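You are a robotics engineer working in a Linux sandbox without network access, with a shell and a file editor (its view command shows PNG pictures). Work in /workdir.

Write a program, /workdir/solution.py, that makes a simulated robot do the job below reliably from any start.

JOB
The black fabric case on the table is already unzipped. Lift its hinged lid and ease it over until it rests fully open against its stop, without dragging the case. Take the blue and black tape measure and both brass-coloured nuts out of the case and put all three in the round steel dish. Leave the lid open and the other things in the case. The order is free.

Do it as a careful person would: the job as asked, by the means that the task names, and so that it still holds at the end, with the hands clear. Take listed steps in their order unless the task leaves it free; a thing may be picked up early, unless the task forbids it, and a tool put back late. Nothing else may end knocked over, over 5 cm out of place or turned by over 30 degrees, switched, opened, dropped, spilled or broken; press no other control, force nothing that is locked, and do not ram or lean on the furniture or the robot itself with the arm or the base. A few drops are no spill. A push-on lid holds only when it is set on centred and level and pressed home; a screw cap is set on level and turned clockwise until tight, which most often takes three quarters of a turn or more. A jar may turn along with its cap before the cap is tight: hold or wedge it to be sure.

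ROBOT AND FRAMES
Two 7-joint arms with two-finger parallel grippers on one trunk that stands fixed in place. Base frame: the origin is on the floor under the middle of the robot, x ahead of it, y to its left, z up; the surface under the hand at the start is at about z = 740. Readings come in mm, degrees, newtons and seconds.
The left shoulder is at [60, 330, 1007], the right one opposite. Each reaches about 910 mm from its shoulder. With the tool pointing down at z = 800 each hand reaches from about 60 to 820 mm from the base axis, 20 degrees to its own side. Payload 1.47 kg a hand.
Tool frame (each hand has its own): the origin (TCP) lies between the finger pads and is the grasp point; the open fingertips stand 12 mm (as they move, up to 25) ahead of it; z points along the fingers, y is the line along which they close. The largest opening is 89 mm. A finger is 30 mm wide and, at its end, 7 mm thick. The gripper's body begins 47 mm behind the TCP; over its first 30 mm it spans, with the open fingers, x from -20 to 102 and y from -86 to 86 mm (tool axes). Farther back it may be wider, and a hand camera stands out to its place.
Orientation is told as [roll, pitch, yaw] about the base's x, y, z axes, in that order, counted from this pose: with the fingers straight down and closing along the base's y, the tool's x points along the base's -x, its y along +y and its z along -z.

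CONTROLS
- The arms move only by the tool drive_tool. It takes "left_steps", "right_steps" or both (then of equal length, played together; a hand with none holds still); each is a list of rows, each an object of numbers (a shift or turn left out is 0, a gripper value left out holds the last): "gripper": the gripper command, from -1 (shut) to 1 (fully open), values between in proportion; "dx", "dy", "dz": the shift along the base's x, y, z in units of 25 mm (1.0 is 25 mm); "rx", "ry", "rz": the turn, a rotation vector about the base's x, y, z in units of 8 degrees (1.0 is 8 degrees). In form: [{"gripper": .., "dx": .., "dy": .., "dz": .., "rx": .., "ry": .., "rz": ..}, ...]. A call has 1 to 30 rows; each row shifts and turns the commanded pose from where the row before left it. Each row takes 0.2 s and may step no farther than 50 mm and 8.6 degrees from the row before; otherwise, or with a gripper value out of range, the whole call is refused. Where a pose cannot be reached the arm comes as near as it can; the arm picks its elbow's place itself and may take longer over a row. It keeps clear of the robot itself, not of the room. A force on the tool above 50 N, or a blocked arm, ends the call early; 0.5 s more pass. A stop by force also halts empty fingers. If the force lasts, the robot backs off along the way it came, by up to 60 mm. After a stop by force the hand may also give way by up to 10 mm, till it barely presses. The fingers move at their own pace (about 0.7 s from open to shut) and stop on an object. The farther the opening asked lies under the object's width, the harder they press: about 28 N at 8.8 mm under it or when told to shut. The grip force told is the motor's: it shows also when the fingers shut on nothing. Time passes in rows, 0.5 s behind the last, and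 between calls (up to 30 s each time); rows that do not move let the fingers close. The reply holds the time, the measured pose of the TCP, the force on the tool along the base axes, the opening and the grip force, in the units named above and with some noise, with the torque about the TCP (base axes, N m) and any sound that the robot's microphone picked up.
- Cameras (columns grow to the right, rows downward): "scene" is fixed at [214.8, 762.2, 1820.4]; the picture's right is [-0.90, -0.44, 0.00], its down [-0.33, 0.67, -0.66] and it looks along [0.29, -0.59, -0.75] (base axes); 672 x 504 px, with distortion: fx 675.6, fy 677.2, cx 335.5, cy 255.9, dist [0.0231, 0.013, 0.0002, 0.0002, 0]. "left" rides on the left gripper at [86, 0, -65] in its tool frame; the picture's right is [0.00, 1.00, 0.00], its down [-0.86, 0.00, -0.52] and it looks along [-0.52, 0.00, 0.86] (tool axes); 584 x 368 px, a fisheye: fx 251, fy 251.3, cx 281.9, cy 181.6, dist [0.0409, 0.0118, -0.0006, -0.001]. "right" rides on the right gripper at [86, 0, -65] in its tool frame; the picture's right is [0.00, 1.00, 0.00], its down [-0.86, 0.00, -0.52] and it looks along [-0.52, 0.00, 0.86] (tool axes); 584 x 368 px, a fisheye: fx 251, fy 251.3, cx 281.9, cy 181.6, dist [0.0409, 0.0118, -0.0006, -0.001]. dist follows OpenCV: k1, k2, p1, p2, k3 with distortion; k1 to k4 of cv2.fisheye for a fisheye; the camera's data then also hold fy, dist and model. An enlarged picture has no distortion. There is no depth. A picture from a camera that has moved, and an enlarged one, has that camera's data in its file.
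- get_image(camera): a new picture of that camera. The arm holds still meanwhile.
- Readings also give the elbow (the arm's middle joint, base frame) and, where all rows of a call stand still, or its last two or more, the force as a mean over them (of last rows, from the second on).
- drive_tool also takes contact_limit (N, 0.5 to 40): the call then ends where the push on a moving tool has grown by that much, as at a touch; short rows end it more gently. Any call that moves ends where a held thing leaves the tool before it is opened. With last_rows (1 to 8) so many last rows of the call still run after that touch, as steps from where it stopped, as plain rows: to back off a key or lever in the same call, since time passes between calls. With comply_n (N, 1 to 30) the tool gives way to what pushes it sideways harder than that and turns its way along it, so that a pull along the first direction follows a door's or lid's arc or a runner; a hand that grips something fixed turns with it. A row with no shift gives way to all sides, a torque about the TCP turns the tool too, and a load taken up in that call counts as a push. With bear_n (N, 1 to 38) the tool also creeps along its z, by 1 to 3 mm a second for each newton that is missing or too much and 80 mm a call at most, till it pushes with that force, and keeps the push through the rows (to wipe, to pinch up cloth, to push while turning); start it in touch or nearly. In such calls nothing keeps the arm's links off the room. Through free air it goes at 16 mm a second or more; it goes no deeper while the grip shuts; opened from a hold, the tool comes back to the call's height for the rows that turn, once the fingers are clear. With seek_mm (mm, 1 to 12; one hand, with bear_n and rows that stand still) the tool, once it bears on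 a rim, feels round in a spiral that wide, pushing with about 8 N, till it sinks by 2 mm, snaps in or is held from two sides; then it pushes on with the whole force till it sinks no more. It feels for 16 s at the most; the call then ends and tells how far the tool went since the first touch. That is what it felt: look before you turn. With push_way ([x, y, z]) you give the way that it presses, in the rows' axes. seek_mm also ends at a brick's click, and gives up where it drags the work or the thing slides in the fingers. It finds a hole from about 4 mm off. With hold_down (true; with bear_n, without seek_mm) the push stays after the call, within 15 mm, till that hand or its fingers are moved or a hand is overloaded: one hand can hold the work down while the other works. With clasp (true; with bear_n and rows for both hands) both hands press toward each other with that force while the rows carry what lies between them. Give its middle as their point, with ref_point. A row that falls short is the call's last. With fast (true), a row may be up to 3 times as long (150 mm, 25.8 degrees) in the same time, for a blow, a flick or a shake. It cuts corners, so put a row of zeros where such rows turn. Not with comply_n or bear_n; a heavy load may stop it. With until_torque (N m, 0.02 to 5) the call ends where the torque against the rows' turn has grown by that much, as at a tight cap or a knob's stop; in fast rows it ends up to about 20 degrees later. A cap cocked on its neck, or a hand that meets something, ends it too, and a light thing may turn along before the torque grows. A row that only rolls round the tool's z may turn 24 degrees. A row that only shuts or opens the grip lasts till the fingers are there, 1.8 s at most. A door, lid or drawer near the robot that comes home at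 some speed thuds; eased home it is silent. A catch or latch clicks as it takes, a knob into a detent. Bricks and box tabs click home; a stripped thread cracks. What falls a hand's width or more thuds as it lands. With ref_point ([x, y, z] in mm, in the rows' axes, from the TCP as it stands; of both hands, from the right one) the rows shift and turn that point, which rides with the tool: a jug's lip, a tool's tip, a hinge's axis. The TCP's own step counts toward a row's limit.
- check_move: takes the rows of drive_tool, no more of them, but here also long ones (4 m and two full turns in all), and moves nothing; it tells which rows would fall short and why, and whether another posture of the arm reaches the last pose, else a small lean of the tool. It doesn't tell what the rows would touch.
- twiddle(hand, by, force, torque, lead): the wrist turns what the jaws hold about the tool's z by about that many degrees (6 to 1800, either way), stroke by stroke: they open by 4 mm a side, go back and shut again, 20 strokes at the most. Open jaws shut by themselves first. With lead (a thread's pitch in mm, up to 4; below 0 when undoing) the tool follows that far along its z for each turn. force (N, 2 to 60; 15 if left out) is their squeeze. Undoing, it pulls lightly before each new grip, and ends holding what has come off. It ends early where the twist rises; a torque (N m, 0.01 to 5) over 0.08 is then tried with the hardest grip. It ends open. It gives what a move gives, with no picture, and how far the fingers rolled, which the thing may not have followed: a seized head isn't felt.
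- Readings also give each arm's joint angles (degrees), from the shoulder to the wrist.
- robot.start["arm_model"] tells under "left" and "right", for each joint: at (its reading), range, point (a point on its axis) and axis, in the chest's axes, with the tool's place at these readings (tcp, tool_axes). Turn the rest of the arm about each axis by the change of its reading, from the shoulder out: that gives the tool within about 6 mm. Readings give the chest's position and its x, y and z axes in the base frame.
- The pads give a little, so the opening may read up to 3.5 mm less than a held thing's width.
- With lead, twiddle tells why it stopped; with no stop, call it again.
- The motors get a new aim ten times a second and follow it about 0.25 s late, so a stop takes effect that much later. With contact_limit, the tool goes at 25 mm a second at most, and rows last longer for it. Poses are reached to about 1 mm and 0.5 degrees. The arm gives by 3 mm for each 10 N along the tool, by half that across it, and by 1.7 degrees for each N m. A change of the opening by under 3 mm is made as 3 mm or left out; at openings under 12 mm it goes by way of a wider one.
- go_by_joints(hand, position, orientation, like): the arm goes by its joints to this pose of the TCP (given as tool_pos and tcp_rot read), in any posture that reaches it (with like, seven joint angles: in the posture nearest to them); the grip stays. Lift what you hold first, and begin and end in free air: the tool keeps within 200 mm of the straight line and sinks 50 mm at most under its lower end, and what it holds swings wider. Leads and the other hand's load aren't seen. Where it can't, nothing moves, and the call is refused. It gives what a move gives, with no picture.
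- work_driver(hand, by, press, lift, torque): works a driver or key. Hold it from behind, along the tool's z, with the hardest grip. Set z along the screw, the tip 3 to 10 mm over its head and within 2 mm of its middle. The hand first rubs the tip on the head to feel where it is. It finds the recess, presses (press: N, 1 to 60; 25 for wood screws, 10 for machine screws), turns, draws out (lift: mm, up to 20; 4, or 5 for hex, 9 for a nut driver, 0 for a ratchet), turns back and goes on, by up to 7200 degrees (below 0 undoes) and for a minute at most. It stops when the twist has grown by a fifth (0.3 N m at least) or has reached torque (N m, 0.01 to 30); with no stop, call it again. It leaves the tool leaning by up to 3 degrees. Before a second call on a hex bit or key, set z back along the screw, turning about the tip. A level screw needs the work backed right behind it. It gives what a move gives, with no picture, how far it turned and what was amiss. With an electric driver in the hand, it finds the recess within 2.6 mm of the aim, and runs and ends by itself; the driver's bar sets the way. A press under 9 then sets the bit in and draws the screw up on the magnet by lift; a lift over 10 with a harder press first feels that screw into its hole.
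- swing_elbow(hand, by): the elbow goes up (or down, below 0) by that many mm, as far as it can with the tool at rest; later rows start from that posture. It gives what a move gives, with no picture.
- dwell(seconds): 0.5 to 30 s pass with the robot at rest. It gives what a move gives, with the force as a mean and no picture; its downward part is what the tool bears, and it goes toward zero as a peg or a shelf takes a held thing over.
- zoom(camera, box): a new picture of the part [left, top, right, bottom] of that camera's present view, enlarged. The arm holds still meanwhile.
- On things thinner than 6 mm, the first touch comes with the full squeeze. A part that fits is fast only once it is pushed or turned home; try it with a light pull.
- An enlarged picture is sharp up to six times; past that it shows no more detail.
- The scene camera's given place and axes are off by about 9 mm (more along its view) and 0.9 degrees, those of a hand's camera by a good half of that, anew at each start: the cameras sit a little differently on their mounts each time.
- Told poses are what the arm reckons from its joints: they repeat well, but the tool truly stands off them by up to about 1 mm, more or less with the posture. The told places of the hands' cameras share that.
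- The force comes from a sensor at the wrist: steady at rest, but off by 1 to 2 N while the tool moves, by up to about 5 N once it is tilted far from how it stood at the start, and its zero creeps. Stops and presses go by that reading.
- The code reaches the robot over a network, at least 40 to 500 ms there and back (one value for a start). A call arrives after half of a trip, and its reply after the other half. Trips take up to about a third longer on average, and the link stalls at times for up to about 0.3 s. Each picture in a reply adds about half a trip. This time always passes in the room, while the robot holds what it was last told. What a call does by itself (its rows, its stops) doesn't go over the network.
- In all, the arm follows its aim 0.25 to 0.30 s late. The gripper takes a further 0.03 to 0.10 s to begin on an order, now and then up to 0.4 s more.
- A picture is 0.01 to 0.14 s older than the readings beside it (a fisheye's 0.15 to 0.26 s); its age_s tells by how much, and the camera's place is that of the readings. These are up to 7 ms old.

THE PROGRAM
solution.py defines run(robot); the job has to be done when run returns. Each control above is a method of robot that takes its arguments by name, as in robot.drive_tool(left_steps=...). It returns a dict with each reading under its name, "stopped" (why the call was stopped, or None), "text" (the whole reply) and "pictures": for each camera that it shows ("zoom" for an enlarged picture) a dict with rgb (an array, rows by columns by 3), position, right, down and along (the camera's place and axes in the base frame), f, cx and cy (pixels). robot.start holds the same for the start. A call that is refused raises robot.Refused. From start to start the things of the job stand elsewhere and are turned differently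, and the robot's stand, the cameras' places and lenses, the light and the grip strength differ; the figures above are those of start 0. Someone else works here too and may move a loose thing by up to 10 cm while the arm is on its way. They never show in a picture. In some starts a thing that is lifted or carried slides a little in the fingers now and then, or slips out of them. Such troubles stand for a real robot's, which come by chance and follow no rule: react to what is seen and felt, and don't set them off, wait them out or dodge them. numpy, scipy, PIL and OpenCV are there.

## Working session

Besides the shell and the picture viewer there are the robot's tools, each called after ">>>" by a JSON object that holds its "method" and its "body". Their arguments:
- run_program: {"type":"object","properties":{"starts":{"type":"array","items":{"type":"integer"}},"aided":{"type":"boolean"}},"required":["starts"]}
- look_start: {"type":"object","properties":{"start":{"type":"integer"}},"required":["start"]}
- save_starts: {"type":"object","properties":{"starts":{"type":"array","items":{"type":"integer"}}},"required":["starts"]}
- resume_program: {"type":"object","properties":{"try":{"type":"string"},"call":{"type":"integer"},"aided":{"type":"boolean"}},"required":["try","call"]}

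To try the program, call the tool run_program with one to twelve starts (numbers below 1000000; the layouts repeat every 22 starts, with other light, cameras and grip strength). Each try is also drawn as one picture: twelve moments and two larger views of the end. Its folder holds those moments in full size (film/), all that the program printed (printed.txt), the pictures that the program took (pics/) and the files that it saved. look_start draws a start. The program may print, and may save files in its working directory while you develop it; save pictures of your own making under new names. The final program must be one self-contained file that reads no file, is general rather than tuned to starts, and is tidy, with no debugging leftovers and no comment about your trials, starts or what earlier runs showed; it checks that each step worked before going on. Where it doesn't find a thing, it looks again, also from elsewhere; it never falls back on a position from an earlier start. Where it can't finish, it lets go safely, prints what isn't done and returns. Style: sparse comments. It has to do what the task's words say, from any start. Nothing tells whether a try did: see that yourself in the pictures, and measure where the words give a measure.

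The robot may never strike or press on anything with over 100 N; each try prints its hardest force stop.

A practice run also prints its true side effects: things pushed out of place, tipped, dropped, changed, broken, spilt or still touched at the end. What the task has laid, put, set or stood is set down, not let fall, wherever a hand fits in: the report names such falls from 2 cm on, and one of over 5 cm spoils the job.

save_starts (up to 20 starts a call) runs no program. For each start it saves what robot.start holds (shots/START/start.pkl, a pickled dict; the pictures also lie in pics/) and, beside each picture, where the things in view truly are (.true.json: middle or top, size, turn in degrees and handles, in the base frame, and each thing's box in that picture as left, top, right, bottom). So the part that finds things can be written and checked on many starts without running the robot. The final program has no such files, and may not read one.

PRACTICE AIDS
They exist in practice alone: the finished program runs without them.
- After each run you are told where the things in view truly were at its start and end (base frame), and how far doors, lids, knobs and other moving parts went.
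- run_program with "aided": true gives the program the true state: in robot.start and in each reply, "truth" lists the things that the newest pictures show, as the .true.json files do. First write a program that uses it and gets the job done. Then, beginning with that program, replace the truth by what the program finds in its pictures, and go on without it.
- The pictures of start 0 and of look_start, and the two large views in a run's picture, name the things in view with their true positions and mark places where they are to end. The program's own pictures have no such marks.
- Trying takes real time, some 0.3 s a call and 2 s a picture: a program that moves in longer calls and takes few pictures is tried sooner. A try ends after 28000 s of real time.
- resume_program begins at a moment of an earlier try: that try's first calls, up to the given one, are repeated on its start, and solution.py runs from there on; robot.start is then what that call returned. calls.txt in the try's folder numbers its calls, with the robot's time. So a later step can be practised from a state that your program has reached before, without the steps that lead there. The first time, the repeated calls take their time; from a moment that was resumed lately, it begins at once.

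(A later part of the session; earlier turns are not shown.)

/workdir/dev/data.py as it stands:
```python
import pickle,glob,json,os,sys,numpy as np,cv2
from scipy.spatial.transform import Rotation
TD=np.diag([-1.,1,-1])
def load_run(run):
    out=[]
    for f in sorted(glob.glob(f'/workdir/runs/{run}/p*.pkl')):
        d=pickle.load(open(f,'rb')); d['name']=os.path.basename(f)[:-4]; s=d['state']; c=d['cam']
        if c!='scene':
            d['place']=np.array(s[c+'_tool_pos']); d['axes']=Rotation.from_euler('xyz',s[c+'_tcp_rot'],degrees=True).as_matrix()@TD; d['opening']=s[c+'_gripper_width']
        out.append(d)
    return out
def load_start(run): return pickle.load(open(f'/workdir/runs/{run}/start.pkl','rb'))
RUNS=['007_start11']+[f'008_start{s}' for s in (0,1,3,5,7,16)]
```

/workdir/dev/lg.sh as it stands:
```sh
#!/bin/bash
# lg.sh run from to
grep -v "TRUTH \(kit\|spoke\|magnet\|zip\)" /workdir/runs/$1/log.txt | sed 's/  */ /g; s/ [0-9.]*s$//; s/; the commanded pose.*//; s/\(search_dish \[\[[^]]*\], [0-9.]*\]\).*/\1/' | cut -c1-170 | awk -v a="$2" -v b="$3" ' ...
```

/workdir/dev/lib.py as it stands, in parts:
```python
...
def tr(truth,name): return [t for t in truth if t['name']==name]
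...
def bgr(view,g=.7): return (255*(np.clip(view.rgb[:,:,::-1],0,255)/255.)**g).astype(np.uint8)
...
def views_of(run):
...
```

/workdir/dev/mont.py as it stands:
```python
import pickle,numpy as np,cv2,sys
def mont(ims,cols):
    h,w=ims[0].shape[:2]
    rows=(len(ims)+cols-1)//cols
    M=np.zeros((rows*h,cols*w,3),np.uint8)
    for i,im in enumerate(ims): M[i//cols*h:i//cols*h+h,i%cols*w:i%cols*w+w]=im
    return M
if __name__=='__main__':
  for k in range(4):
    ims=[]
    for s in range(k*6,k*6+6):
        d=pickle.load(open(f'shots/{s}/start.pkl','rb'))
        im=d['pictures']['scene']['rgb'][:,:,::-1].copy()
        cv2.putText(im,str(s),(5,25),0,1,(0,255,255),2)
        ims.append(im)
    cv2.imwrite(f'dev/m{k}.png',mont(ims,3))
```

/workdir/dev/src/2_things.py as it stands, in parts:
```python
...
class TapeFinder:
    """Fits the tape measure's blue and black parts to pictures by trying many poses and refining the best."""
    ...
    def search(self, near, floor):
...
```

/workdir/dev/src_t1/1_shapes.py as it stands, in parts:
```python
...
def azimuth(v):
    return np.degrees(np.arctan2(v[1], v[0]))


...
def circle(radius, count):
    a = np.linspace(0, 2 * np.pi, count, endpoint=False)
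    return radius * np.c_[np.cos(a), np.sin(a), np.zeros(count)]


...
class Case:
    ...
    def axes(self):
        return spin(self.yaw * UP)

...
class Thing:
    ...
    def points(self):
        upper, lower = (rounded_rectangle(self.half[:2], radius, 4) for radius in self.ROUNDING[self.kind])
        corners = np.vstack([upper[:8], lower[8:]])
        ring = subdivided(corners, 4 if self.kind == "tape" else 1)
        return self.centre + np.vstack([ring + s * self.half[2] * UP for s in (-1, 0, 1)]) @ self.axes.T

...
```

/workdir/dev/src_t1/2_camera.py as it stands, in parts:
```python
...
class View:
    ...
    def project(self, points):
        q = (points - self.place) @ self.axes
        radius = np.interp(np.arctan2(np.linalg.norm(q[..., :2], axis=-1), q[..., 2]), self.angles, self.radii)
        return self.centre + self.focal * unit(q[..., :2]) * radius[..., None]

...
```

```bash
cd /workdir/dev; ./lg.sh 032_start1001 8 48 | grep -v "search_dish\|nuts_in\|track_case" | cut -c1-165
```

```text
 PIC 8 left approach-aim
 tape [tape[532.6, 217.7, 756.7] n-48 z[0.0, 0.02, -1.0], 0.89]
[pick_up-get_around] t153.7 left [532.8, 218.1, 787.8] [-0.1, 0.1, 115.7] F[-0.3, -0.3, 0.1] w88.5 q[123.2, 41.6, -27.8] stopped in row 8 (left hand): TOUCH
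[pick_up] t155.3 left [533.0, 218.2, 837.1] [-0.2, 0.1, 115.7] F[0.0, 0.2, 0.3] w88.5 q[122.5, 46.8, -32.9]
SAY the fingers did not get down beside the tape
[next_thing-look_at] t156.4 left [533.0, 217.3, 879.8] [-0.2, 0.1, 115.7] F[-0.1, 0.1, -0.3] w88.5 q[120.7, 51.8, -37.5]
[next_thing-look_at] t158.4 left [665.5, 156.2, 919.9] [0.3, 20.1, 163.9] F[-0.2, 0.6, 0.3] w88.5 q[104.4, 37.8, 18.2]
 PIC 9 left next_thing-look_at
 PIC 10 scene find_elsewhere-scene
[next_thing-find_elsewhere] t161.7 left [496.0, 239.5, 909.7] [0.0, 20.1, 168.1] F[0.2, 0.1, 0.3] w88.5 q[145.9, 27.0, -17.9]
 PIC 11 left next_thing-find_elsewhere
 tape [tape[534.3, 215.6, 756.0] n0 z[0.0, 0.0, 1.0], 0.92]
[find_elsewhere-from_two_sides] t164.4 left [455.1, 135.8, 892.4] [-21.0, 18.7, 159.8] F[0.1, -0.2, 0.4] w88.5 q[143.2, 31.0, 13.1]
 PIC 12 left find_elsewhere-from_two_sides
 tape [tape[531.1, 217.2, 756.8] n-126 z[0.01, -0.02, 1.0], 0.78]
[from_two_sides] t168.5 left [451.7, 137.0, 892.5] [-20.8, 18.7, 159.7] F[-0.1, 0.2, 0.1] w88.5 q[143.9, 30.9, 12.9]
 PIC 13 left from_two_sides
 tape [tape[534.2, 215.3, 756.8] n30 z[0.0, -0.02, 1.0], 0.90]
 plan_grasp Grasp([523.8, 209.4, 761.8] swing[0.0, -0.0, 0.0] head29 o89.0 c6.8 r0.0)
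[pick_up-approach] t174.9 left [523.3, 210.2, 837.0] [0.0, 0.1, -150.6] F[-0.3, 0.1, 0.1] w88.5 q[123.4, 48.9, 21.0]
 PIC 14 left approach-aim
[pick_up-approach] t177.1 left [523.7, 209.7, 811.6] [-0.1, 0.1, -150.6] F[-0.1, 0.3, 0.4] w88.5 q[123.9, 46.4, 18.5]
 PIC 15 left approach-aim
[pick_up-get_around] t181.3 left [524.0, 209.3, 761.3] [0.0, 0.1, -150.7] F[-0.5, 0.2, 0.2] w88.5 q[123.8, 41.2, 14.0]
[pick_up-lift] t182.9 left [523.5, 209.1, 761.5] [-0.2, -0.4, -150.2] F[-0.7, 0.1, 0.5] w72.1 q[123.5, 42.0, 14.4]
[pick_up-lift] t184.2 left [523.7, 209.1, 776.2] [-0.2, -0.3, -150.2] F[-0.2, 0.0, -2.3] w72.1 q[123.6, 43.4, 15.7]
 plan_set_down [[357.4, 218.9, 774.9], ..]
 plan_carry [[487.2, 211.3, 831.4], [411.1, 215.8, 822.9], [357.4, 218.9, 822.9]]
[set_down-carry] t186.7 left [523.4, 209.2, 831.6] [-0.2, -0.3, -150.2] F[-0.2, 0.1, -2.3] w72.1 q[123.1, 49.3, 20.5]
[set_down-carry] t188.9 left [488.1, 211.7, 831.1] [-0.1, -0.4, 160.0] F[0.0, 0.2, -2.7] w72.1 q[131.9, 42.4, -18.5]
 PIC 16 left set_down-carry
 TRUTH tape measure [496.0, 210.0, 824.0] -109.0 93 [807.0, 842.0]
 sag_of 0.00
[set_down-carry] t191.4 left [410.8, 215.4, 822.8] [-0.3, -0.2, 159.7] F[-0.4, 0.1, -2.5] w72.1 q[148.1, 36.9, 8.9]
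[set_down-carry] t192.6 left [357.7, 218.8, 823.4] [0.0, -0.5, 160.3] F[-0.4, 0.1, -2.4] w72.1 q[156.8, 40.6, 22.2]
 PIC 17 left set_down
 TRUTH tape measure [366.0, 217.0, 816.0] -109.0 93 [798.0, 834.0]
 sag_of 0.00
 fit_dish Fit([349.6, 225.0] s0.89)
[set_down] t194.5 left [355.3, 219.4, 822.3] [-0.3, -0.2, 159.8] F[-0.2, 0.0, -2.3] w72.1 q[157.5, 40.3, 22.6]
[set_down] t197.5 left [356.8, 219.6, 778.4] [-0.3, -0.2, 160.2] F[-0.4, -0.1, -1.8] w72.1 q[159.4, 26.9, 15.8]
[set_down] t198.7 left [356.5, 220.3, 778.4] [-0.1, -0.3, 160.3] F[-0.1, 0.2, -2.6] w72.1 q[159.4, 26.8, 15.5] stopped in row 3 (left hand): TOUCH
 lower 3.46
[set_down] t200.2 left [356.8, 219.2, 778.3] [-0.1, -0.3, 160.4] F[-0.1, 0.0, 0.4] w81.5 q[159.3, 26.8, 15.4]
[set_down] t202.0 left [356.8, 219.0, 863.6] [-0.1, -0.2, 160.4] F[-0.3, 0.0, 0.1] w81.5 q[154.6, 50.5, 23.9]
[take_stock] t202.8 left [356.7, 219.4, 880.2] [-0.1, -0.2, 160.4] F[-0.1, 0.0, 0.0] w81.5 q[153.2, 54.5, 24.3]
[take_stock] t204.2 left [282.8, 249.7, 931.0] [-0.3, 10.0, 160.0] F[-0.6, 0.2, 0.0] w88.5 q[167.4, 70.5, 27.9]
 PIC 18 left take_stock
 TRUTH tape measure [364.0, 217.0, 770.0] -109.0 90 [754.0, 786.0]
 fit_dish Fit([350.3, 224.9] s0.65)
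 tape [tape[369.2, 215.8, 770.9] n-7 z[0.01, -0.04, 1.0], 0.92]
 stock None [tape[369.2, 215.8, 770.9] n-7 z[0.01, -0.04, 1.0]]
[next_thing-look_at] t208.8 left [664.3, 155.5, 918.4] [0.2, 19.6, 163.8] F[0.1, 0.4, 0.5] w88.5 q[103.3, 41.8, -24.7]
 PIC 19 left next_thing-look_at
 plan_grasp Grasp([712.6, 99.3, 768.5] swing[0.0, -0.0, 0.0] head-19 o44 c0.8 r0.0)
[pick_up-approach] t211.6 left [712.8, 99.2, 844.0] [0.0, 0.1, 160.3] F[-0.4, 0.2, 0.1] w43.8 q[54.6, 76.0, -15.1]
 PIC 20 left approach-aim
[pick_up-approach] t214.2 left [712.9, 98.7, 793.4] [0.0, 0.1, 160.8] F[-0.1, 0.1, 0.5] w43.8 q[57.3, 70.0, -15.1]
 PIC 21 left approach-aim
[pick_up-get_around] t217.0 left [712.7, 99.9, 771.6] [0.0, 0.1, 160.3] F[-0.2, 0.3, 0.0] w43.8 q[57.9, 68.0, -16.1]
[pick_up-get_around] t219.6 left [712.6, 99.7, 766.3] [0.0, 0.1, 160.3] F[-0.2, 0.1, 0.8] w43.8 q[58.0, 67.5, -16.2] stopped in row 10 (left hand): TOUCH
 lower -2.24
[pick_up-get_around] t220.6 left [712.6, 99.8, 768.7] [0.0, 0.1, 160.3] F[-0.3, 0.1, 0.1] w43.8 q[58.1, 67.6, -16.2]
[pick_up-lift] t222.2 left [712.6, 99.8, 768.6] [0.0, 0.1, 160.3] F[-0.3, 0.1, -0.1] w19.2 q[58.1, 67.6, -16.2]
[pick_up-lift] t223.4 left [712.7, 99.3, 784.2] [0.0, 0.1, 160.3] F[0.0, 0.0, -0.1] w19.2 q[57.8, 69.2, -16.0]
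 plan_set_down [[315.9, 235.0, 779.1], ..]
 plan_carry [[438.9, 193.0, 835.6], [417.7, 200.2, 819.2], [315.9, 235.0, 819.2]]
[set_down-carry] t225.9 left [712.7, 99.3, 835.8] [0.0, 0.1, 160.3] F[0.0, -0.1, 0.2] w19.2 q[55.2, 74.9, -15.2]
[set_down-carry] t229.7 left [438.3, 191.9, 835.8] [0.0, -0.2, 160.3] F[-0.2, -0.1, -0.1] w19.2 q[141.1, 39.3, 1.1]
[set_down-carry] t230.7 left [417.9, 200.5, 819.2] [0.0, 0.3, 159.8] F[-0.5, 0.0, 0.0] w19.2 q[146.6, 35.4, 8.4]
[set_down-carry] t232.6 left [315.8, 235.6, 819.5] [0.2, 0.1, 159.8] F[0.0, -0.1, 0.0] w19.2 q[164.9, 44.8, 28.4]
 PIC 22 left set_down
 TRUTH axle nut [314.0, 237.0, 799.0] -82.0 1 [793.0, 805.0]
 fit_dish Fit([350.3, 225.0] s0.43)
[set_down] t234.3 left [315.1, 235.2, 819.4] [0.2, 0.0, 160.3] F[-0.2, 0.1, 0.2] w19.2 q[165.0, 44.8, 29.0]
[set_down] t237.0 left [316.9, 234.9, 782.1] [-0.5, 0.1, 160.3] F[-0.1, 0.0, -0.2] w19.2 q[166.3, 32.2, 28.7]
[set_down] t238.6 left [316.7, 234.8, 780.2] [-0.5, 0.1, 160.3] F[-0.3, 0.2, 0.4] w19.2 q[166.3, 31.5, 28.7] stopped in row 5 (left hand): TOUCH
 lower 1.10
[set_down] t240.0 left [316.7, 234.8, 780.1] [-0.5, 0.1, 160.3] F[-0.2, 0.3, 0.2] w29.7 q[166.3, 31.5, 28.7]
[set_down] t241.9 left [316.4, 235.5, 865.4] [-0.5, 0.2, 160.4] F[-0.1, 0.0, 0.3] w29.7 q[161.8, 56.9, 29.1]
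[take_stock] t242.7 left [316.3, 234.9, 879.7] [-0.5, 0.2, 160.4] F[0.1, 0.1, -0.1] w29.7 q[160.4, 60.3, 29.1]
[take_stock] t243.7 left [281.5, 250.7, 931.3] [0.1, 10.3, 159.9] F[0.1, 0.5, -0.1] w88.9 q[167.5, 71.9, 29.1]
 PIC 23 left take_stock
 TRUTH axle nut [314.0, 236.0, 759.0] -81.0 0 [754.0, 765.0]
 fit_dish Fit([350.3, 225.1] s0.65)
 tape [tape[369.9, 215.6, 770.1] n97 z[0.01, 0.01, 1.0], 0.92]
 stock None [tape[369.9, 215.6, 770.1] n97 z[0.01, 0.01, 1.0], nut[317.7, 235.5, 759.0]]
[next_thing-look_at] t248.3 left [664.3, 155.0, 919.2] [-0.2, 19.7, 163.9] F[-0.3, 0.0, 0.5] w88.9 q[103.4, 41.3, 24.0]
 PIC 24 left next_thing-look_at
 plan_grasp Grasp([707.3, 174.5, 768.5] swing[0.0, -0.0, 0.0] head-14 o44 c1.5 r0.0)
[pick_up-approach] t251.2 left [706.6, 174.5, 843.1] [-0.2, 0.3, 166.2] F[-0.3, -0.4, 0.7] w44.1 q[69.1, 69.4, 16.6]
 PIC 25 left approach-aim
[pick_up-approach] t253.8 left [707.7, 174.9, 793.7] [0.1, 0.1, 166.7] F[-0.1, 0.1, 0.6] w44.1 q[70.1, 65.2, 18.3]
 PIC 26 left approach-aim
[pick_up-get_around] t256.6 left [707.2, 175.1, 771.7] [0.1, 0.1, 166.7] F[-0.3, 0.0, 0.6] w44.1 q[70.7, 62.9, 18.6]
[pick_up-get_around] t258.9 left [707.1, 175.3, 767.7] [0.1, 0.0, 166.7] F[-0.7, 0.2, 1.0] w44.1 q[70.6, 62.6, 18.6] stopped in row 9 (left hand): TOUCH
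 lower -0.84
[pick_up-get_around] t260.0 left [707.3, 175.4, 769.6] [0.1, 0.1, 166.7] F[-0.4, 0.0, 0.4] w44.1 q[70.6, 62.7, 18.6]
[pick_up-lift] t261.6 left [707.3, 175.4, 769.6] [0.1, 0.1, 166.7] F[-0.2, -0.2, 0.4] w21.3 q[70.6, 62.7, 18.6]
[pick_up-lift] t262.9 left [706.8, 175.4, 785.3] [0.1, 0.1, 166.7] F[0.0, 0.2, 0.1] w21.3 q[70.7, 64.0, 18.2]
 plan_set_down [[325.0, 254.6, 780.1], ..]
 plan_carry [[452.3, 228.1, 836.6], [421.6, 234.5, 820.2], [325.0, 254.6, 820.2]]
[set_down-carry] t265.3 left [707.0, 174.8, 837.4] [0.0, -0.4, 166.3] F[-0.1, 0.0, 0.4] w21.3 q[68.0, 70.0, 16.3]
[set_down-carry] t268.8 left [452.3, 228.6, 835.0] [0.1, 0.5, 145.3] F[-0.3, 0.4, 0.2] w21.3 q[140.9, 39.4, -9.4]
[set_down-carry] t269.8 left [421.5, 233.9, 820.9] [0.1, -0.2, 145.2] F[-0.5, -0.1, 0.0] w21.3 q[146.9, 37.6, -5.0]
[set_down-carry] t271.4 left [325.0, 254.4, 819.5] [0.0, 0.1, 145.3] F[-0.3, -0.1, 0.1] w21.3 q[164.4, 44.9, 10.2]
 PIC 27 left set_down
 TRUTH axle nut [323.0, 256.0, 799.0] -111.0 0 [793.0, 805.0]
 fit_dish Fit([350.2, 224.7] s0.44)
[set_down] t273.2 left [324.3, 254.2, 819.4] [0.0, 0.1, 144.8] F[-0.3, 0.4, 0.2] w21.3 q[164.5, 45.0, 9.9]
[set_down] t274.7 left [324.5, 254.7, 811.6] [0.3, 0.4, 144.8] F[-0.1, 0.0, 0.9] w21.3 q[165.0, 42.5, 9.7] stopped in row 4 (left hand): TOUCH
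 lower 31.50
[set_down] t275.5 left [325.4, 253.9, 819.7] [0.0, 0.0, 145.3] F[-0.6, 0.5, 0.0] w21.3 q[164.1, 45.2, 10.5]
[set_down-take_stock] t276.7 left [325.1, 254.0, 879.7] [0.0, 0.0, 145.3] F[-0.3, 0.1, -0.3] w21.3 q[159.8, 60.5, 10.0]
[set_down-take_stock] t277.9 left [281.2, 250.2, 931.1] [0.1, 9.9, 160.1] F[-0.5, 0.3, 0.2] w19.2 q[167.7, 69.8, 26.1]
 PIC 28 left set_down-take_stock
 TRUTH axle nut [282.0, 250.0, 910.0] -82.0 9 [902.0, 917.0]
 fit_dish Fit([350.4, 225.1] s0.65)
 tape [tape[369.3, 215.8, 771.1] n-23 z[-0.0, -0.05, 1.0], 0.92]
 stock None [tape[369.3, 215.8, 771.1] n-23 z[-0.0, -0.05, 1.0], nut[317.9, 235.4, 759.0]]
 plan_set_down [[325.2, 254.6, 780.1], ..]
 plan_carry [[281.5, 250.1, 836.6], [283.0, 250.3, 820.2], [325.2, 254.6, 820.2]]
[set_down-carry] t281.1 left [281.3, 250.5, 836.3] [-0.2, 0.3, 145.3] F[-0.3, 0.2, 0.3] w19.2 q[170.7, 54.8, 14.3]
[set_down-carry] t282.1 left [282.8, 249.7, 820.0] [0.1, 0.0, 145.0] F[-0.3, -0.1, -0.3] w19.2 q[171.2, 50.0, 14.3]
[set_down-carry] t283.4 left [325.4, 254.6, 820.3] [0.2, 0.0, 144.8] F[-0.3, 0.0, 0.4] w19.2 q[164.1, 45.3, 9.6]
 PIC 29 left set_down
 fit_dish Fit([350.2, 224.7] s0.52)
[set_down] t285.2 left [324.7, 253.4, 820.5] [0.2, 0.0, 145.3] F[-0.4, 0.2, 0.1] w19.2 q[164.2, 45.2, 10.2]
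[set_down] t286.7 left [324.7, 253.8, 811.5] [0.2, 0.0, 145.3] F[-0.7, 0.4, 0.8] w19.2 q[164.6, 42.7, 10.4] stopped in row 4 (left hand): TOUCH
 lower 31.40
[set_down] t287.5 left [324.8, 255.2, 820.7] [-0.2, 0.3, 145.3] F[-0.5, -0.1, -0.1] w19.2 q[164.5, 45.3, 10.7]
[set_down-take_stock] t288.6 left [324.4, 254.8, 879.6] [-0.2, 0.3, 145.3] F[-0.6, 0.0, 0.0] w19.2 q[160.2, 60.4, 10.2]
[set_down-take_stock] t289.8 left [281.4, 250.2, 930.9] [0.2, 10.0, 160.0] F[-0.5, 0.0, -0.1] w19.2 q[167.7, 69.7, 25.9]
 PIC 30 left set_down-take_stock
 fit_dish Fit([350.4, 225.1] s0.71)
 tape [tape[368.8, 215.6, 772.0] n-14 z[0.01, -0.08, 1.0], 0.94]
 stock None [tape[368.8, 215.6, 772.0] n-14 z[0.01, -0.08, 1.0], nut[317.6, 235.3, 759.0]]
 plan_set_down [[325.2, 254.6, 780.1], ..]
 plan_carry [[281.7, 250.1, 836.6], [283.2, 250.3, 820.2], [325.2, 254.6, 820.2]]
[set_down-carry] t293.1 left [281.2, 250.1, 835.9] [-0.3, 0.1, 145.0] F[-0.7, 0.0, 0.1] w19.2 q[170.6, 54.7, 14.0]
[set_down-carry] t293.9 left [283.7, 250.3, 820.9] [0.5, 0.2, 145.1] F[-0.4, -0.2, 0.3] w19.2 q[171.1, 50.0, 13.8]
[set_down-carry] t295.2 left [325.1, 254.6, 820.5] [0.1, 0.3, 145.0] F[-0.7, -0.3, -0.1] w19.2 q[164.4, 45.1, 9.9]
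 PIC 31 left set_down
 fit_dish Fit([350.3, 224.7] s0.45)
[set_down] t297.0 left [325.6, 253.3, 820.6] [-0.2, 0.0, 145.5] F[-0.5, 0.2, 0.2] w19.2 q[164.1, 45.2, 10.7]
[set_down] t298.4 left [325.5, 254.2, 811.3] [-0.2, 0.0, 145.5] F[-1.0, 0.6, 1.1] w19.2 q[164.5, 42.7, 10.9] stopped in row 4 (left hand): TOUCH
 lower 31.20
[set_down] t299.3 left [324.6, 254.2, 820.9] [0.5, 0.0, 145.0] F[-0.5, 0.0, -0.1] w19.2 q[164.1, 45.7, 9.9]
[set_down-take_stock] t300.3 left [324.4, 254.1, 879.5] [0.4, 0.0, 145.0] F[-0.6, -0.1, -0.1] w19.2 q[159.8, 60.6, 9.4]
[set_down-take_stock] t301.6 left [281.7, 250.0, 931.8] [-0.2, 9.9, 159.9] F[-0.4, 0.3, 0.0] w19.2 q[167.5, 69.8, 26.2]
 PIC 32 left set_down-take_stock
 fit_dish Fit([350.5, 225.0] s0.69)
 tape [tape[370.7, 215.2, 769.5] n0 z[0.0, 0.0, 1.0], 0.88]
 stock None [tape[370.7, 215.2, 769.5] n0 z[0.0, 0.0, 1.0], nut[317.8, 235.4, 759.0]]
 plan_set_down [[325.3, 254.5, 780.1], ..]
 plan_carry [[282.0, 249.9, 836.6], [282.0, 249.9, 820.2], [325.3, 254.5, 820.2]]
[set_down-carry] t304.9 left [282.1, 250.2, 835.8] [0.0, 0.2, 145.3] F[-0.2, 0.0, -0.2] w19.2 q[170.4, 54.6, 14.0]
[set_down-carry] t305.7 left [281.8, 250.2, 820.8] [0.2, 0.3, 144.9] F[-0.5, 0.2, -0.1] w19.2 q[171.5, 50.3, 14.2]
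[set_down-carry] t306.9 left [325.7, 254.1, 820.4] [0.1, 0.1, 145.4] F[-0.5, 0.0, 0.3] w19.2 q[164.2, 45.2, 10.3]
 PIC 33 left set_down
 fit_dish Fit([350.2, 224.9] s0.43)
[set_down] t308.7 left [325.3, 254.1, 820.4] [0.1, 0.1, 144.9] F[-0.6, 0.3, -0.2] w19.2 q[164.2, 45.3, 9.9]
[set_down] t310.2 left [325.1, 254.1, 811.5] [0.1, 0.1, 144.9] F[-0.8, 0.3, 0.8] w19.2 q[164.6, 42.7, 10.0] stopped in row 4 (left hand): TOUCH
 lower 31.40
[set_down] t311.0 left [324.9, 254.0, 820.7] [0.1, 0.1, 145.3] F[-0.5, 0.5, -0.3] w19.2 q[164.2, 45.5, 10.6]
[set_down-take_stock] t312.0 left [324.1, 254.2, 880.1] [0.1, 0.1, 145.4] F[-0.5, 0.2, -0.1] w19.2 q[160.0, 60.7, 10.1]
[set_down-take_stock] t313.2 left [282.0, 250.7, 930.6] [-0.2, 9.7, 159.7] F[-0.5, 0.2, 0.2] w19.2 q[167.5, 69.8, 25.8]
 PIC 34 left set_down-take_stock
 TRUTH axle nut [283.0, 250.0, 907.0] -81.0 9 [899.0, 915.0]
 fit_dish Fit([350.4, 225.0] s0.67)
 tape [tape[370.9, 214.9, 769.5] n0 z[0.0, 0.0, 1.0], 0.89]
 stock None [tape[370.9, 214.9, 769.5] n0 z[0.0, 0.0, 1.0], nut[317.7, 235.2, 759.0]]
 plan_set_down [[325.2, 254.5, 780.1], ..]
 plan_carry [[282.0, 250.2, 836.6], [282.0, 250.2, 820.2], [325.2, 254.5, 820.2]]
[set_down-carry] t316.4 left [282.8, 250.2, 836.6] [0.6, 0.4, 145.3] F[-0.3, 0.0, 0.2] w19.2 q[170.2, 54.8, 13.7]
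[set_down-carry] t317.4 left [280.7, 250.6, 820.4] [-0.2, 0.0, 145.3] F[-0.4, 0.1, 0.1] w19.2 q[171.6, 50.1, 14.4]
[set_down-carry] t318.6 left [326.1, 254.1, 820.2] [-0.1, 0.0, 145.3] F[0.0, 0.4, 0.4] w19.2 q[164.0, 45.4, 10.7]
 PIC 35 left set_down
 fit_dish Fit([350.1, 224.7] s0.52)
[set_down] t320.4 left [324.8, 254.2, 819.9] [0.2, 0.4, 144.7] F[-0.6, 0.1, 0.0] w19.2 q[164.4, 45.2, 10.2]
[set_down] t321.8 left [325.0, 254.1, 811.3] [0.2, 0.4, 144.8] F[-0.8, 0.3, 1.6] w19.2 q[164.8, 42.7, 10.3] stopped in row 4 (left hand): TOUCH
 lower 31.20
[set_down] t322.7 left [324.8, 254.5, 819.8] [0.2, -0.3, 145.3] F[-0.3, 0.4, 0.2] w19.2 q[163.9, 45.8, 10.6]
[set_down-take_stock] t323.7 left [325.1, 254.5, 880.6] [0.2, -0.2, 145.3] F[-0.4, 0.0, 0.6] w19.2 q[159.5, 61.2, 10.1]
[set_down-take_stock] t324.9 left [280.9, 250.0, 931.3] [0.1, 10.0, 160.3] F[-0.4, 0.1, 0.0] w19.2 q[167.8, 70.0, 26.7]
 PIC 36 left set_down-take_stock
 fit_dish Fit([350.0, 224.9] s0.62)
 tape [tape[369.1, 215.7, 772.4] n-16 z[0.0, -0.09, 1.0], 0.93]
 stock None [tape[369.1, 215.7, 772.4] n-16 z[0.0, -0.09, 1.0], nut[317.6, 235.4, 759.0]]
[put_back] t331.7 left [707.3, 175.8, 814.1] [0.1, 0.3, 166.5] F[-0.4, -0.1, 0.2] w19.2 q[70.1, 67.5, -19.0]
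[put_back] t334.5 left [706.9, 175.6, 771.1] [0.1, 0.1, 166.9] F[-0.6, 0.3, 0.3] w19.2 q[70.7, 63.9, -19.6]
[put_back] t336.0 left [707.2, 175.7, 770.9] [0.1, 0.2, 166.9] F[-0.3, 0.4, 0.4] w19.2 q[70.6, 63.9, -19.6] stopped in row 4 (left hand): TOUCH
 lower 1.30
[put_back] t337.4 left [707.2, 175.7, 770.9] [0.1, 0.2, 166.9] F[-0.3, 0.3, 0.7] w29.7 q[70.6, 63.9, -19.6]
[put_back] t339.3 left [706.8, 176.5, 856.2] [0.1, 0.2, 166.9] F[-0.6, 0.1, 0.3] w29.7 q[67.8, 72.8, -18.1]
SAY the nut found no room in the dish
[next_thing-look_at] t340.2 left [707.5, 175.3, 880.2] [0.1, 0.2, 166.9] F[-0.6, 0.2, 0.4] w29.7 q[65.6, 75.7, -17.5]
[next_thing-look_at] t341.6 left [663.6, 155.7, 919.5] [0.1, 19.9, 163.7] F[-0.5, 0.0, 0.2] w88.9 q[103.5, 42.1, -25.5]
 PIC 37 left next_thing-look_at
 plan_grasp Grasp([707.4, 175.2, 768.5] swing[0.0, -0.0, 0.0] head-43 o44 c2.1 r0.0)
[pick_up-approach] t345.0 left [706.9, 175.4, 843.5] [0.0, -0.1, 136.7] F[-0.4, 0.2, 1.4] w44.4 q[68.1, 70.6, -46.9]
 PIC 38 left approach-aim
[pick_up-approach] t347.6 left [708.3, 173.9, 794.2] [0.0, -0.1, 136.3] F[-0.7, 0.4, 0.5] w44.4 q[69.6, 65.3, -47.7]
 PIC 39 left approach-aim
[pick_up-get_around] t350.4 left [707.4, 174.8, 771.4] [0.0, -0.1, 136.3] F[-0.4, 0.4, 0.3] w44.4 q[70.3, 63.0, -48.4]
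[pick_up-get_around] t353.1 left [707.5, 174.7, 766.0] [0.0, -0.1, 136.3] F[-0.3, -0.1, 0.8] w44.4 q[70.3, 62.6, -48.6] stopped in row 11 (left hand): TOUCH
 lower -2.54
[pick_up-get_around] t354.1 left [707.6, 174.9, 768.2] [0.0, -0.1, 136.3] F[-0.4, 0.0, 0.6] w44.4 q[70.3, 62.8, -48.6]
[pick_up-lift] t355.7 left [707.5, 174.9, 768.6] [0.3, 0.3, 136.3] F[-0.3, 0.0, 1.0] w22.0 q[70.7, 62.5, -49.0]
[pick_up-lift] t357.0 left [706.7, 175.0, 783.6] [0.3, 0.3, 136.3] F[-0.7, 0.3, 0.2] w22.0 q[70.8, 63.9, -48.8]
 plan_set_down [[324.2, 254.9, 779.1], ..]
 plan_carry [[426.4, 335.3, 835.6], [373.5, 293.7, 819.2], [324.2, 254.9, 819.2]]
[set_down-carry] t359.4 left [707.2, 174.9, 836.4] [0.0, 0.0, 136.3] F[-0.4, 0.3, 0.2] w22.0 q[68.7, 69.7, -47.5]
[set_down-carry] t363.4 left [426.8, 334.3, 836.5] [0.3, 0.3, 145.1] F[-0.2, 0.3, 0.3] w22.0 q[147.7, 40.9, -18.9]
[set_down-carry] t364.9 left [372.7, 294.4, 818.8] [0.3, 0.2, 145.1] F[-0.6, 0.2, 0.2] w22.0 q[158.0, 39.3, -6.0]
[set_down-carry] t366.3 left [324.4, 255.0, 819.3] [0.5, 0.6, 145.1] F[-0.4, 0.3, 0.5] w22.0 q[165.5, 41.2, 4.3]
 PIC 40 left set_down
 fit_dish Fit([350.0, 224.7] s0.45)
[set_down] t368.1 left [324.8, 254.0, 819.1] [0.1, 0.2, 145.1] F[-0.3, 0.3, 0.3] w22.0 q[165.2, 41.4, 4.6]
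[set_down] t370.7 left [323.7, 255.0, 790.1] [0.2, 0.1, 145.1] F[-0.2, 0.2, 0.2] w22.0 q[166.7, 32.4, 3.3] stopped in row 10 (left hand): TOUCH
 lower 11.00
[set_down] t371.9 left [324.4, 254.8, 819.8] [0.2, 0.5, 145.2] F[-0.3, 0.4, -0.1] w22.0 q[165.5, 41.4, 4.8]
[set_down-take_stock] t372.9 left [324.4, 254.9, 879.6] [0.4, 0.6, 145.3] F[-0.6, 0.3, 0.3] w22.0 q[161.0, 56.9, 4.4]
[set_down-take_stock] t374.1 left [280.4, 250.4, 931.5] [-0.2, 9.8, 160.1] F[-0.5, 0.2, 0.1] w22.0 q[168.2, 67.5, 21.7]
 PIC 41 left set_down-take_stock
 fit_dish Fit([350.1, 225.1] s0.62)
 tape [tape[370.9, 214.9, 769.7] n23 z[0.0, -0.0, 1.0], 0.88]
 stock None [tape[370.9, 214.9, 769.7] n23 z[0.0, -0.0, 1.0], nut[317.7, 235.5, 759.0]]
 plan_set_down [[316.3, 215.1, 779.1], ..]
 plan_carry [[298.9, 261.8, 835.6], [298.9, 261.8, 819.2], [316.3, 215.1, 819.2]]
[set_down-carry] t377.3 left [299.1, 261.8, 834.6] [0.4, 0.3, 160.1] F[-0.5, 0.2, 0.3] w22.0 q[169.2, 48.1, 18.7]
[set_down-carry] t378.1 left [298.5, 261.5, 820.3] [0.3, 0.3, 160.1] F[-0.8, -0.2, 0.3] w22.0 q[170.4, 43.5, 18.3]
[set_down-carry] t379.4 left [316.5, 214.4, 818.2] [0.3, 0.3, 160.1] F[-0.2, 0.1, 0.3] w22.0 q[164.9, 38.4, 22.8]
 PIC 42 left set_down
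 TRUTH axle nut [314.0, 216.0, 798.0] -50.0 0 [792.0, 803.0]
 fit_dish Fit([349.7, 225.1] s0.61)
[set_down] t381.4 left [315.1, 215.8, 818.6] [0.3, 0.3, 160.1] F[-0.2, 0.2, 0.2] w22.0 q[165.2, 38.6, 22.9]
[set_down] t382.8 left [315.4, 215.6, 811.4] [0.3, 0.3, 160.1] F[-0.5, 0.0, 0.7] w22.0 q[165.5, 36.6, 22.9] stopped in row 4 (left hand): TOUCH
 lower 32.30
[set_down] t383.6 left [316.2, 214.9, 818.2] [0.3, 0.3, 160.1] F[-0.4, 0.1, 0.3] w22.0 q[164.9, 38.5, 23.0]
[set_down-take_stock] t384.6 left [316.1, 215.0, 880.9] [0.3, 0.4, 160.1] F[-0.6, 0.3, 0.3] w22.0 q[160.2, 54.6, 23.7]
[set_down-take_stock] t385.9 left [280.9, 249.5, 930.0] [0.0, 9.8, 160.0] F[-0.8, -0.1, 0.2] w21.7 q[168.1, 68.0, 23.4]
 PIC 43 left set_down-take_stock
 fit_dish Fit([350.2, 225.1] s0.60)
 tape [tape[370.3, 215.5, 771.1] n-21 z[-0.0, -0.05, 1.0], 0.92]
 stock None [tape[370.3, 215.5, 771.1] n-21 z[-0.0, -0.05, 1.0], nut[317.5, 235.6, 759.0]]
 plan_set_down [[316.4, 215.1, 779.1], ..]
 plan_carry [[298.9, 261.4, 835.6], [298.9, 261.4, 819.2], [316.4, 215.1, 819.2]]
[set_down-carry] t389.0 left [299.4, 261.8, 835.9] [0.6, 0.4, 160.0] F[-0.2, -0.1, 0.3] w21.7 q[169.0, 49.3, 20.1]
[set_down-carry] t389.9 left [298.2, 260.9, 819.0] [0.2, 0.1, 160.0] F[-0.8, 0.2, 0.4] w21.7 q[170.0, 44.7, 21.0]
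[set_down-carry] t391.1 left [317.2, 214.9, 818.9] [0.3, 0.1, 160.4] F[-0.4, 0.9, -0.2] w21.7 q[164.5, 39.3, 24.6]
 PIC 44 left set_down
 fit_dish Fit([349.7, 225.0] s0.70)
[set_down] t392.9 left [315.7, 214.8, 819.6] [0.4, 0.2, 159.9] F[-0.7, 0.2, 0.1] w21.7 q[164.7, 39.5, 24.4]
[set_down] t394.3 left [315.5, 214.4, 811.4] [0.0, 0.5, 159.9] F[-1.2, 0.9, 2.3] w21.7 q[165.3, 37.1, 25.1] stopped in row 4 (left hand): TOUCH
 lower 32.30
[set_down] t395.2 left [316.4, 215.7, 819.0] [0.3, 0.1, 160.4] F[-1.0, 0.2, 0.3] w21.7 q[164.6, 39.7, 24.9]
[set_down-take_stock] t396.2 left [315.5, 215.3, 879.8] [0.3, 0.1, 160.5] F[-0.3, 0.1, 0.3] w21.7 q[160.1, 55.5, 25.6]
[set_down-take_stock] t397.4 left [281.6, 250.4, 931.2] [-0.1, 10.0, 160.0] F[-0.5, 0.4, 0.6] w21.7 q[167.8, 69.1, 25.0]
 PIC 45 left set_down-take_stock
 fit_dish Fit([350.3, 224.9] s0.64)
 tape [tape[370.0, 215.0, 771.5] n-20 z[0.0, -0.06, 1.0], 0.91]
 stock None [tape[370.0, 215.0, 771.5] n-20 z[0.0, -0.06, 1.0], nut[317.9, 235.2, 759.0]]
 plan_set_down [[336.6, 258.9, 779.1], ..]
 plan_carry [[281.8, 250.2, 835.6], [281.8, 250.2, 819.2], [336.6, 258.9, 819.2]]
[set_down-carry] t400.6 left [281.6, 250.7, 835.2] [0.5, 0.8, 145.1] F[-0.4, 0.0, 0.5] w21.7 q[171.2, 53.4, 12.3]
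[set_down-carry] t401.5 left [282.1, 250.2, 819.6] [0.6, 0.1, 145.1] F[-0.8, 0.1, 0.4] w21.7 q[171.6, 48.6, 12.1]
[set_down-carry] t402.7 left [337.0, 258.8, 819.1] [0.2, 0.3, 145.0] F[-0.4, 0.2, 0.4] w21.7 q[162.8, 43.1, 7.1]
 PIC 46 left set_down
 TRUTH axle nut [334.0, 260.0, 799.0] -57.0 0 [793.0, 804.0]
 fit_dish Fit([349.8, 224.9] s0.79)
[set_down] t404.5 left [335.5, 258.4, 819.1] [0.1, 0.4, 145.0] F[-0.4, 0.3, 0.4] w21.7 q[163.0, 43.2, 7.3]
[set_down] t405.9 left [335.6, 258.4, 811.3] [0.2, 0.4, 145.0] F[-0.5, 0.0, 0.6] w21.7 q[163.5, 40.4, 6.5] stopped in row 4 (left hand): TOUCH
 lower 32.20
[set_down] t406.9 left [336.5, 258.8, 819.4] [0.2, -0.2, 145.0] F[-0.8, 0.3, 0.1] w21.7 q[162.5, 43.3, 6.4]
[set_down-take_stock] t407.9 left [336.2, 258.9, 879.9] [0.2, -0.2, 145.0] F[-0.9, -0.1, 0.5] w21.7 q[158.1, 59.3, 7.1]
[set_down-take_stock] t409.3 left [281.8, 250.2, 930.6] [0.2, 10.1, 160.2] F[-0.2, -0.2, 0.4] w21.7 q[168.0, 69.0, 25.2]
 PIC 47 left set_down-take_stock
 fit_dish Fit([350.5, 225.2] s0.72)
 tape [tape[370.1, 215.2, 770.6] n-23 z[-0.0, -0.03, 1.0], 0.93]
 stock None [tape[370.1, 215.2, 770.6] n-23 z[-0.0, -0.03, 1.0], nut[317.8, 235.6, 759.0]]
 plan_set_down [[316.7, 215.2, 779.1], ..]
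 plan_carry [[281.7, 250.2, 835.6], [281.7, 250.2, 819.2], [316.7, 215.2, 819.2]]
[set_down-carry] t412.4 left [281.4, 250.1, 835.9] [0.1, 0.3, 160.1] F[-0.2, -0.5, 0.7] w21.7 q[171.3, 51.7, 24.8]
[set_down-carry] t413.3 left [281.7, 250.3, 819.8] [0.5, 0.5, 160.1] F[-0.2, 0.1, 0.5] w21.7 q[172.4, 46.6, 24.9]
[set_down-carry] t414.5 left [317.6, 214.7, 819.1] [0.3, 0.2, 160.4] F[-0.7, 0.0, 0.8] w21.7 q[164.4, 39.7, 25.7]
 PIC 48 left set_down
 fit_dish Fit([349.8, 224.9] s0.75)
[set_down] t416.3 left [315.8, 214.8, 818.8] [0.3, 0.2, 160.3] F[-0.4, -0.1, 0.4] w21.7 q[164.6, 39.8, 25.8]
[set_down] t417.7 left [315.4, 214.9, 811.4] [0.2, 0.2, 160.3] F[-1.0, 0.4, 0.2] w21.7 q[165.0, 37.8, 26.0] stopped in row 4 (left hand): TOUCH
 lower 32.30
[set_down] t418.5 left [316.7, 215.3, 819.1] [0.2, 0.2, 159.8] F[-0.4, 0.1, 0.3] w21.7 q[164.4, 40.1, 25.6]
[set_down-take_stock] t419.6 left [315.8, 215.5, 879.8] [0.2, 0.2, 159.9] F[-0.5, 0.1, 0.3] w21.7 q[160.0, 55.9, 26.1]
[set_down-take_stock] t420.9 left [282.1, 250.4, 931.1] [-0.1, 10.2, 160.1] F[-0.5, 0.1, 0.1] w21.7 q[167.9, 69.4, 25.9]
```

```bash
cd /workdir/dev; cat > t_flat.py <<'P'
from lib import *
num=lambda p:int(p['name'][1:].split('_')[0])
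P={num(p):p for p in views_of('032_start1001')}
ims=[]
for n in (6,11,18,23,27,28,44,45):
    p=P[n]; v=p['view']; t=tr(p['truth'],'tape measure')
    if not t: print(n,'no truth'); continue
    t=t[0]; c=np.array(t['centre']); F=TapeFinder([v]); f,m=F.search(c,740. if n<16 else 753.5)
    print(n,p['tag'],t['centre'],t['yaw'],t['tilt'],f.centre.round(1),round(azimuth(f.axes[:,0])),round(azimuth(f.axes[:,1])),f.axes[2,2].round(2),round(m,2))
    s=3; im=cv2.resize(bgr(v),None,fx=s,fy=s,interpolation=cv2.INTER_CUBIC)
    for q in (v.project(f.points())+.5)*s: cv2.circle(im,tuple(np.round(q).astype(int).tolist()),1,(0,255,0),-1)
    x,y=np.round(v.project(c[None])[0]*s).astype(int); r=int(np.clip(251*90/np.linalg.norm(v.place-c),50,160))*s
    im=cv2.resize(cv2.copyMakeBorder(im,600,600,600,600,0)[y+600-r:y+600+r,x+600-r:x+600+r],(400,400)); cv2.putText(im,str(n),(5,20),0,.7,(0,255,255),2); ims.append(im)
cv2.imwrite('v.png',mont(ims,4))
P
python3 t_flat.py
```

```text
6 find_elsewhere-from_two_sides [530.0, 215.0, 756.0] -60.0 90 [534.5 215.6 756. ] -64 26 1.0 0.88
11 next_thing-find_elsewhere [530.0, 215.0, 756.0] -60.0 90 [534.3 215.6 756. ] -59 31 1.0 0.92
18 take_stock [364.0, 217.0, 770.0] -109.0 90 [369.5 215.8 770.2] -107 -17 1.0 0.92
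23 take_stock [364.0, 217.0, 770.0] -109.0 90 [369.9 215.7 769.5] -109 -19 1.0 0.9
27 set_down [364.0, 217.0, 770.0] -109.0 90 [367.6 217.  769.5] -27 -117 -1.0 1.0
28 set_down-take_stock [364.0, 217.0, 770.0] -109.0 90 [368.5 219.4 769.9] 70 160 1.0 0.82
44 set_down [365.0, 217.0, 770.0] -110.0 90 [368.1 216.4 772.3] -111 -21 1.0 0.94
45 set_down-take_stock [365.0, 217.0, 770.0] -110.0 90 [369.8 214.7 771.4] -112 -22 1.0 0.93
```

View /workdir/dev/v.png

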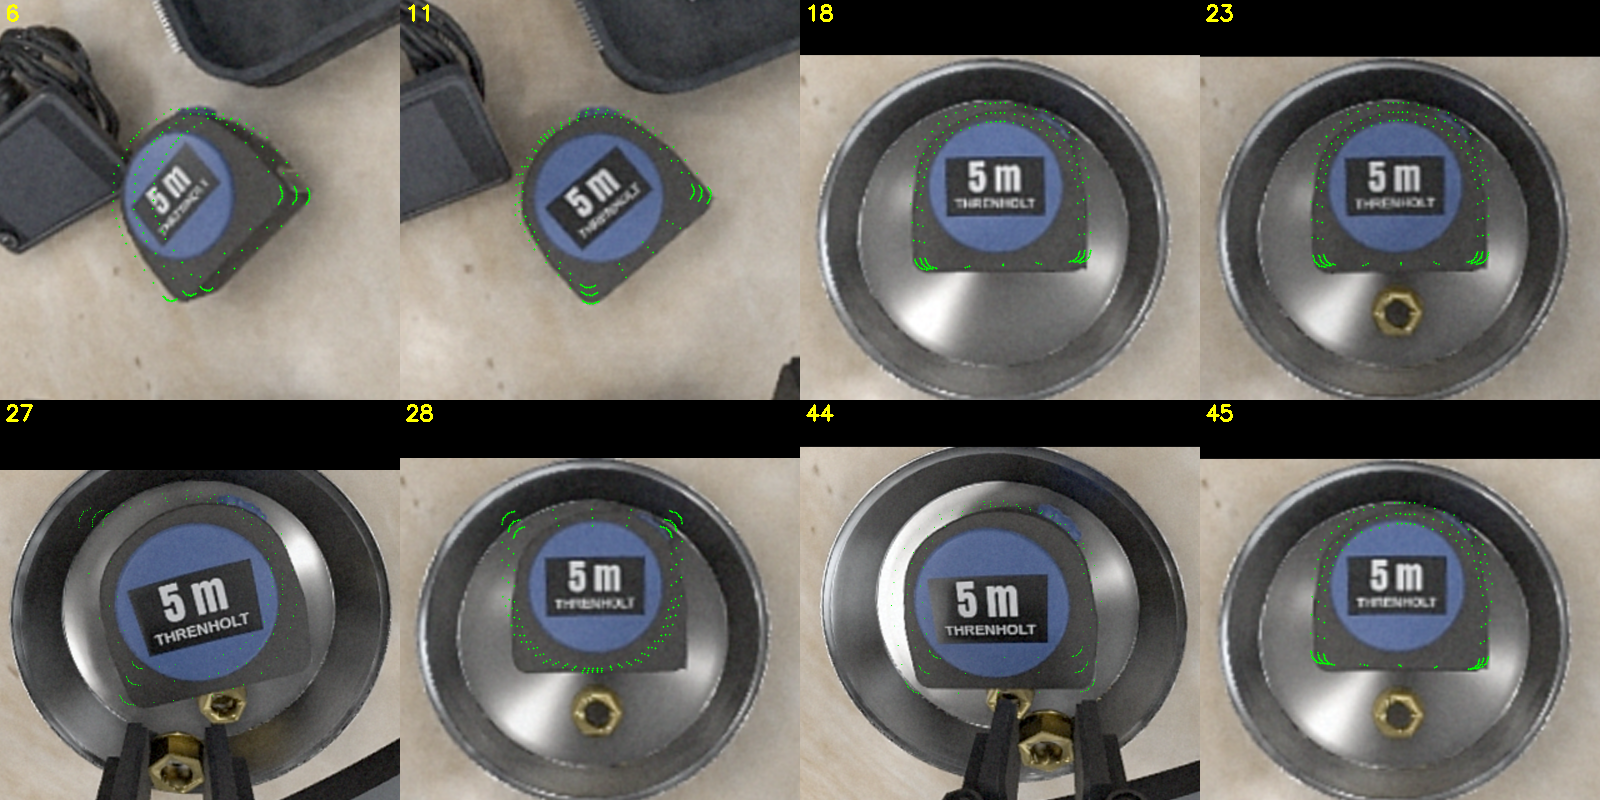

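```bash
cd /workdir; python3 - <<'P'
import glob,re
for f in sorted(glob.glob('runs/0[23]*/log.txt')):
    s=open(f).read().split('\n')
    t=[l for l in s if 'TRUTH tape' in l]
    if not t: continue
    m=re.search(r'\[([^]]*)\] (\S+) (\d+)',t[-1]); z=float(m.group(1).split(',')[2]); tilt=int(m.group(3))
    if tilt<5: continue
    lows=[l.split()[1] for p,l in zip(s,s[1:]) if l.strip().startswith('lower') and p.startswith('[set_down]')]
    print(f[5:-8],z,tilt,' '.join(x[:4] for x in lows)[:110])
P
sed -n '/^def leeway/,/^def view_pose/p' dev/src/4_plan.py | head -5; cat dev/t_place.py | head -50
```

```text
020_start64 774.0 103 0.60
020_start67 770.0 90 3.27 0.11 32.2 31.2 11.0
020_start69 770.0 90 3.88 0.40
020_start70 770.0 90 0.40 0.60 10.3 10.7
021_start64 756.0 90 0.50 0.50
021_start67 770.0 90 -0.1 0.30
021_start68 770.0 90 0.69 0.50 2.60
021_start73 770.0 90 1.62 0.30 2.90
023_start87 787.0 155 0.90
023_start91 788.0 101 5.81 0.70 1.70
032_start1001 770.0 90 3.46 1.10 31.5 31.4 31.2 31.4 31.2 11.0 32.3 32.3 32.2 32.3 32.5 33.0 32.8 32.9 32.8 10.6 30.7 10.2
def leeway(points, dish, placed):
    """Clearance in the dish, counted most strictly towards the tape measure, which could be tipped over."""
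    others = [clearance(points, [thing]) + 4 * (thing.kind == "nut") for thing in placed]
    return np.min([dish.distance(points, from_within=True).min(axis=-1) + 2, *others], axis=0)

from lib import *
import sys,os,time
for f in ('3_hand','4_plan'): exec(open(f'src/{f}.py').read())
def setpose(h,place,axes,opening):
    h.reply={**h.reply,h.side+'_tool_pos':place,h.side+'_tcp_rot':Rotation.from_matrix(axes@TOOL_DOWN.T).as_euler('xyz',degrees=True),h.side+'_gripper_width':opening}
def dense(t):
    g=lattice(*[np.linspace(-h,h,25) for h in t.half])@t.axes.T+t.centre
    d=t.distance(g); return g[(d<0.01)&(d>-3)]
order=list(map(int,sys.argv[1])) if len(sys.argv)>1 else [0,1,2]
rng=np.random.default_rng(1); rows=[]; tt=[]
for n in range(22):
    st,T=shot(n)
    class R: start=st
    case=replace(true_case(T),angle=170); dish=true_dish(T)
    H=sorted([Hand(R,s) for s in('left','right')],key=lambda h:apart([case.origin,dish.origin],h.shoulder).max())
    o=case.origin-[768,138,0]
    things=[Thing('tape',o+[785,139,36.5],spin(10*UP)@spin([90,0,0]))]+[Thing('nut',o+p,np.eye(3)) for p in rng.permutation([[761,100,8.5],[755,176,8.5]])]
    gs=[first_of(plan_grasp(h,t,[case,dish]+things[i+1:],lambda s:0.,[]) for h in H) for i,t in enumerate(things)]
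    placed=[]; out=[]
    for k,i in enumerate(order):
        t,g=things[i],gs[i]; h=g.hand
        setpose(h,g.place,g.axes,32. if i==0 else 21.); h.take(t); t0=time.time()
        place,axes=plan_set_down(h,dish,placed,k<2,7); stops=plan_carry(h,place,axes,dish,placed); tt.append(time.time()-t0)
        L=h.load_at(place,axes); pts=np.vstack([place+gripper_points(h.opening+9)@axes.T,dense(L)])
        out.append([stops[-1][2]-place[2],float(apart(L.centre,dish.origin)),float(dish.distance(pts,True).min())]+[float(clearance(pts,[x])) for x in placed]); placed.append(L)
    print(n,*[np.round(x).astype(int).tolist() for x in out]); rows.append(sum(out,[]))
print(np.min(rows,0).round(1),np.mean(rows,0).round(1),np.max(rows,0).round(1),max(tt),sep='\n')
```

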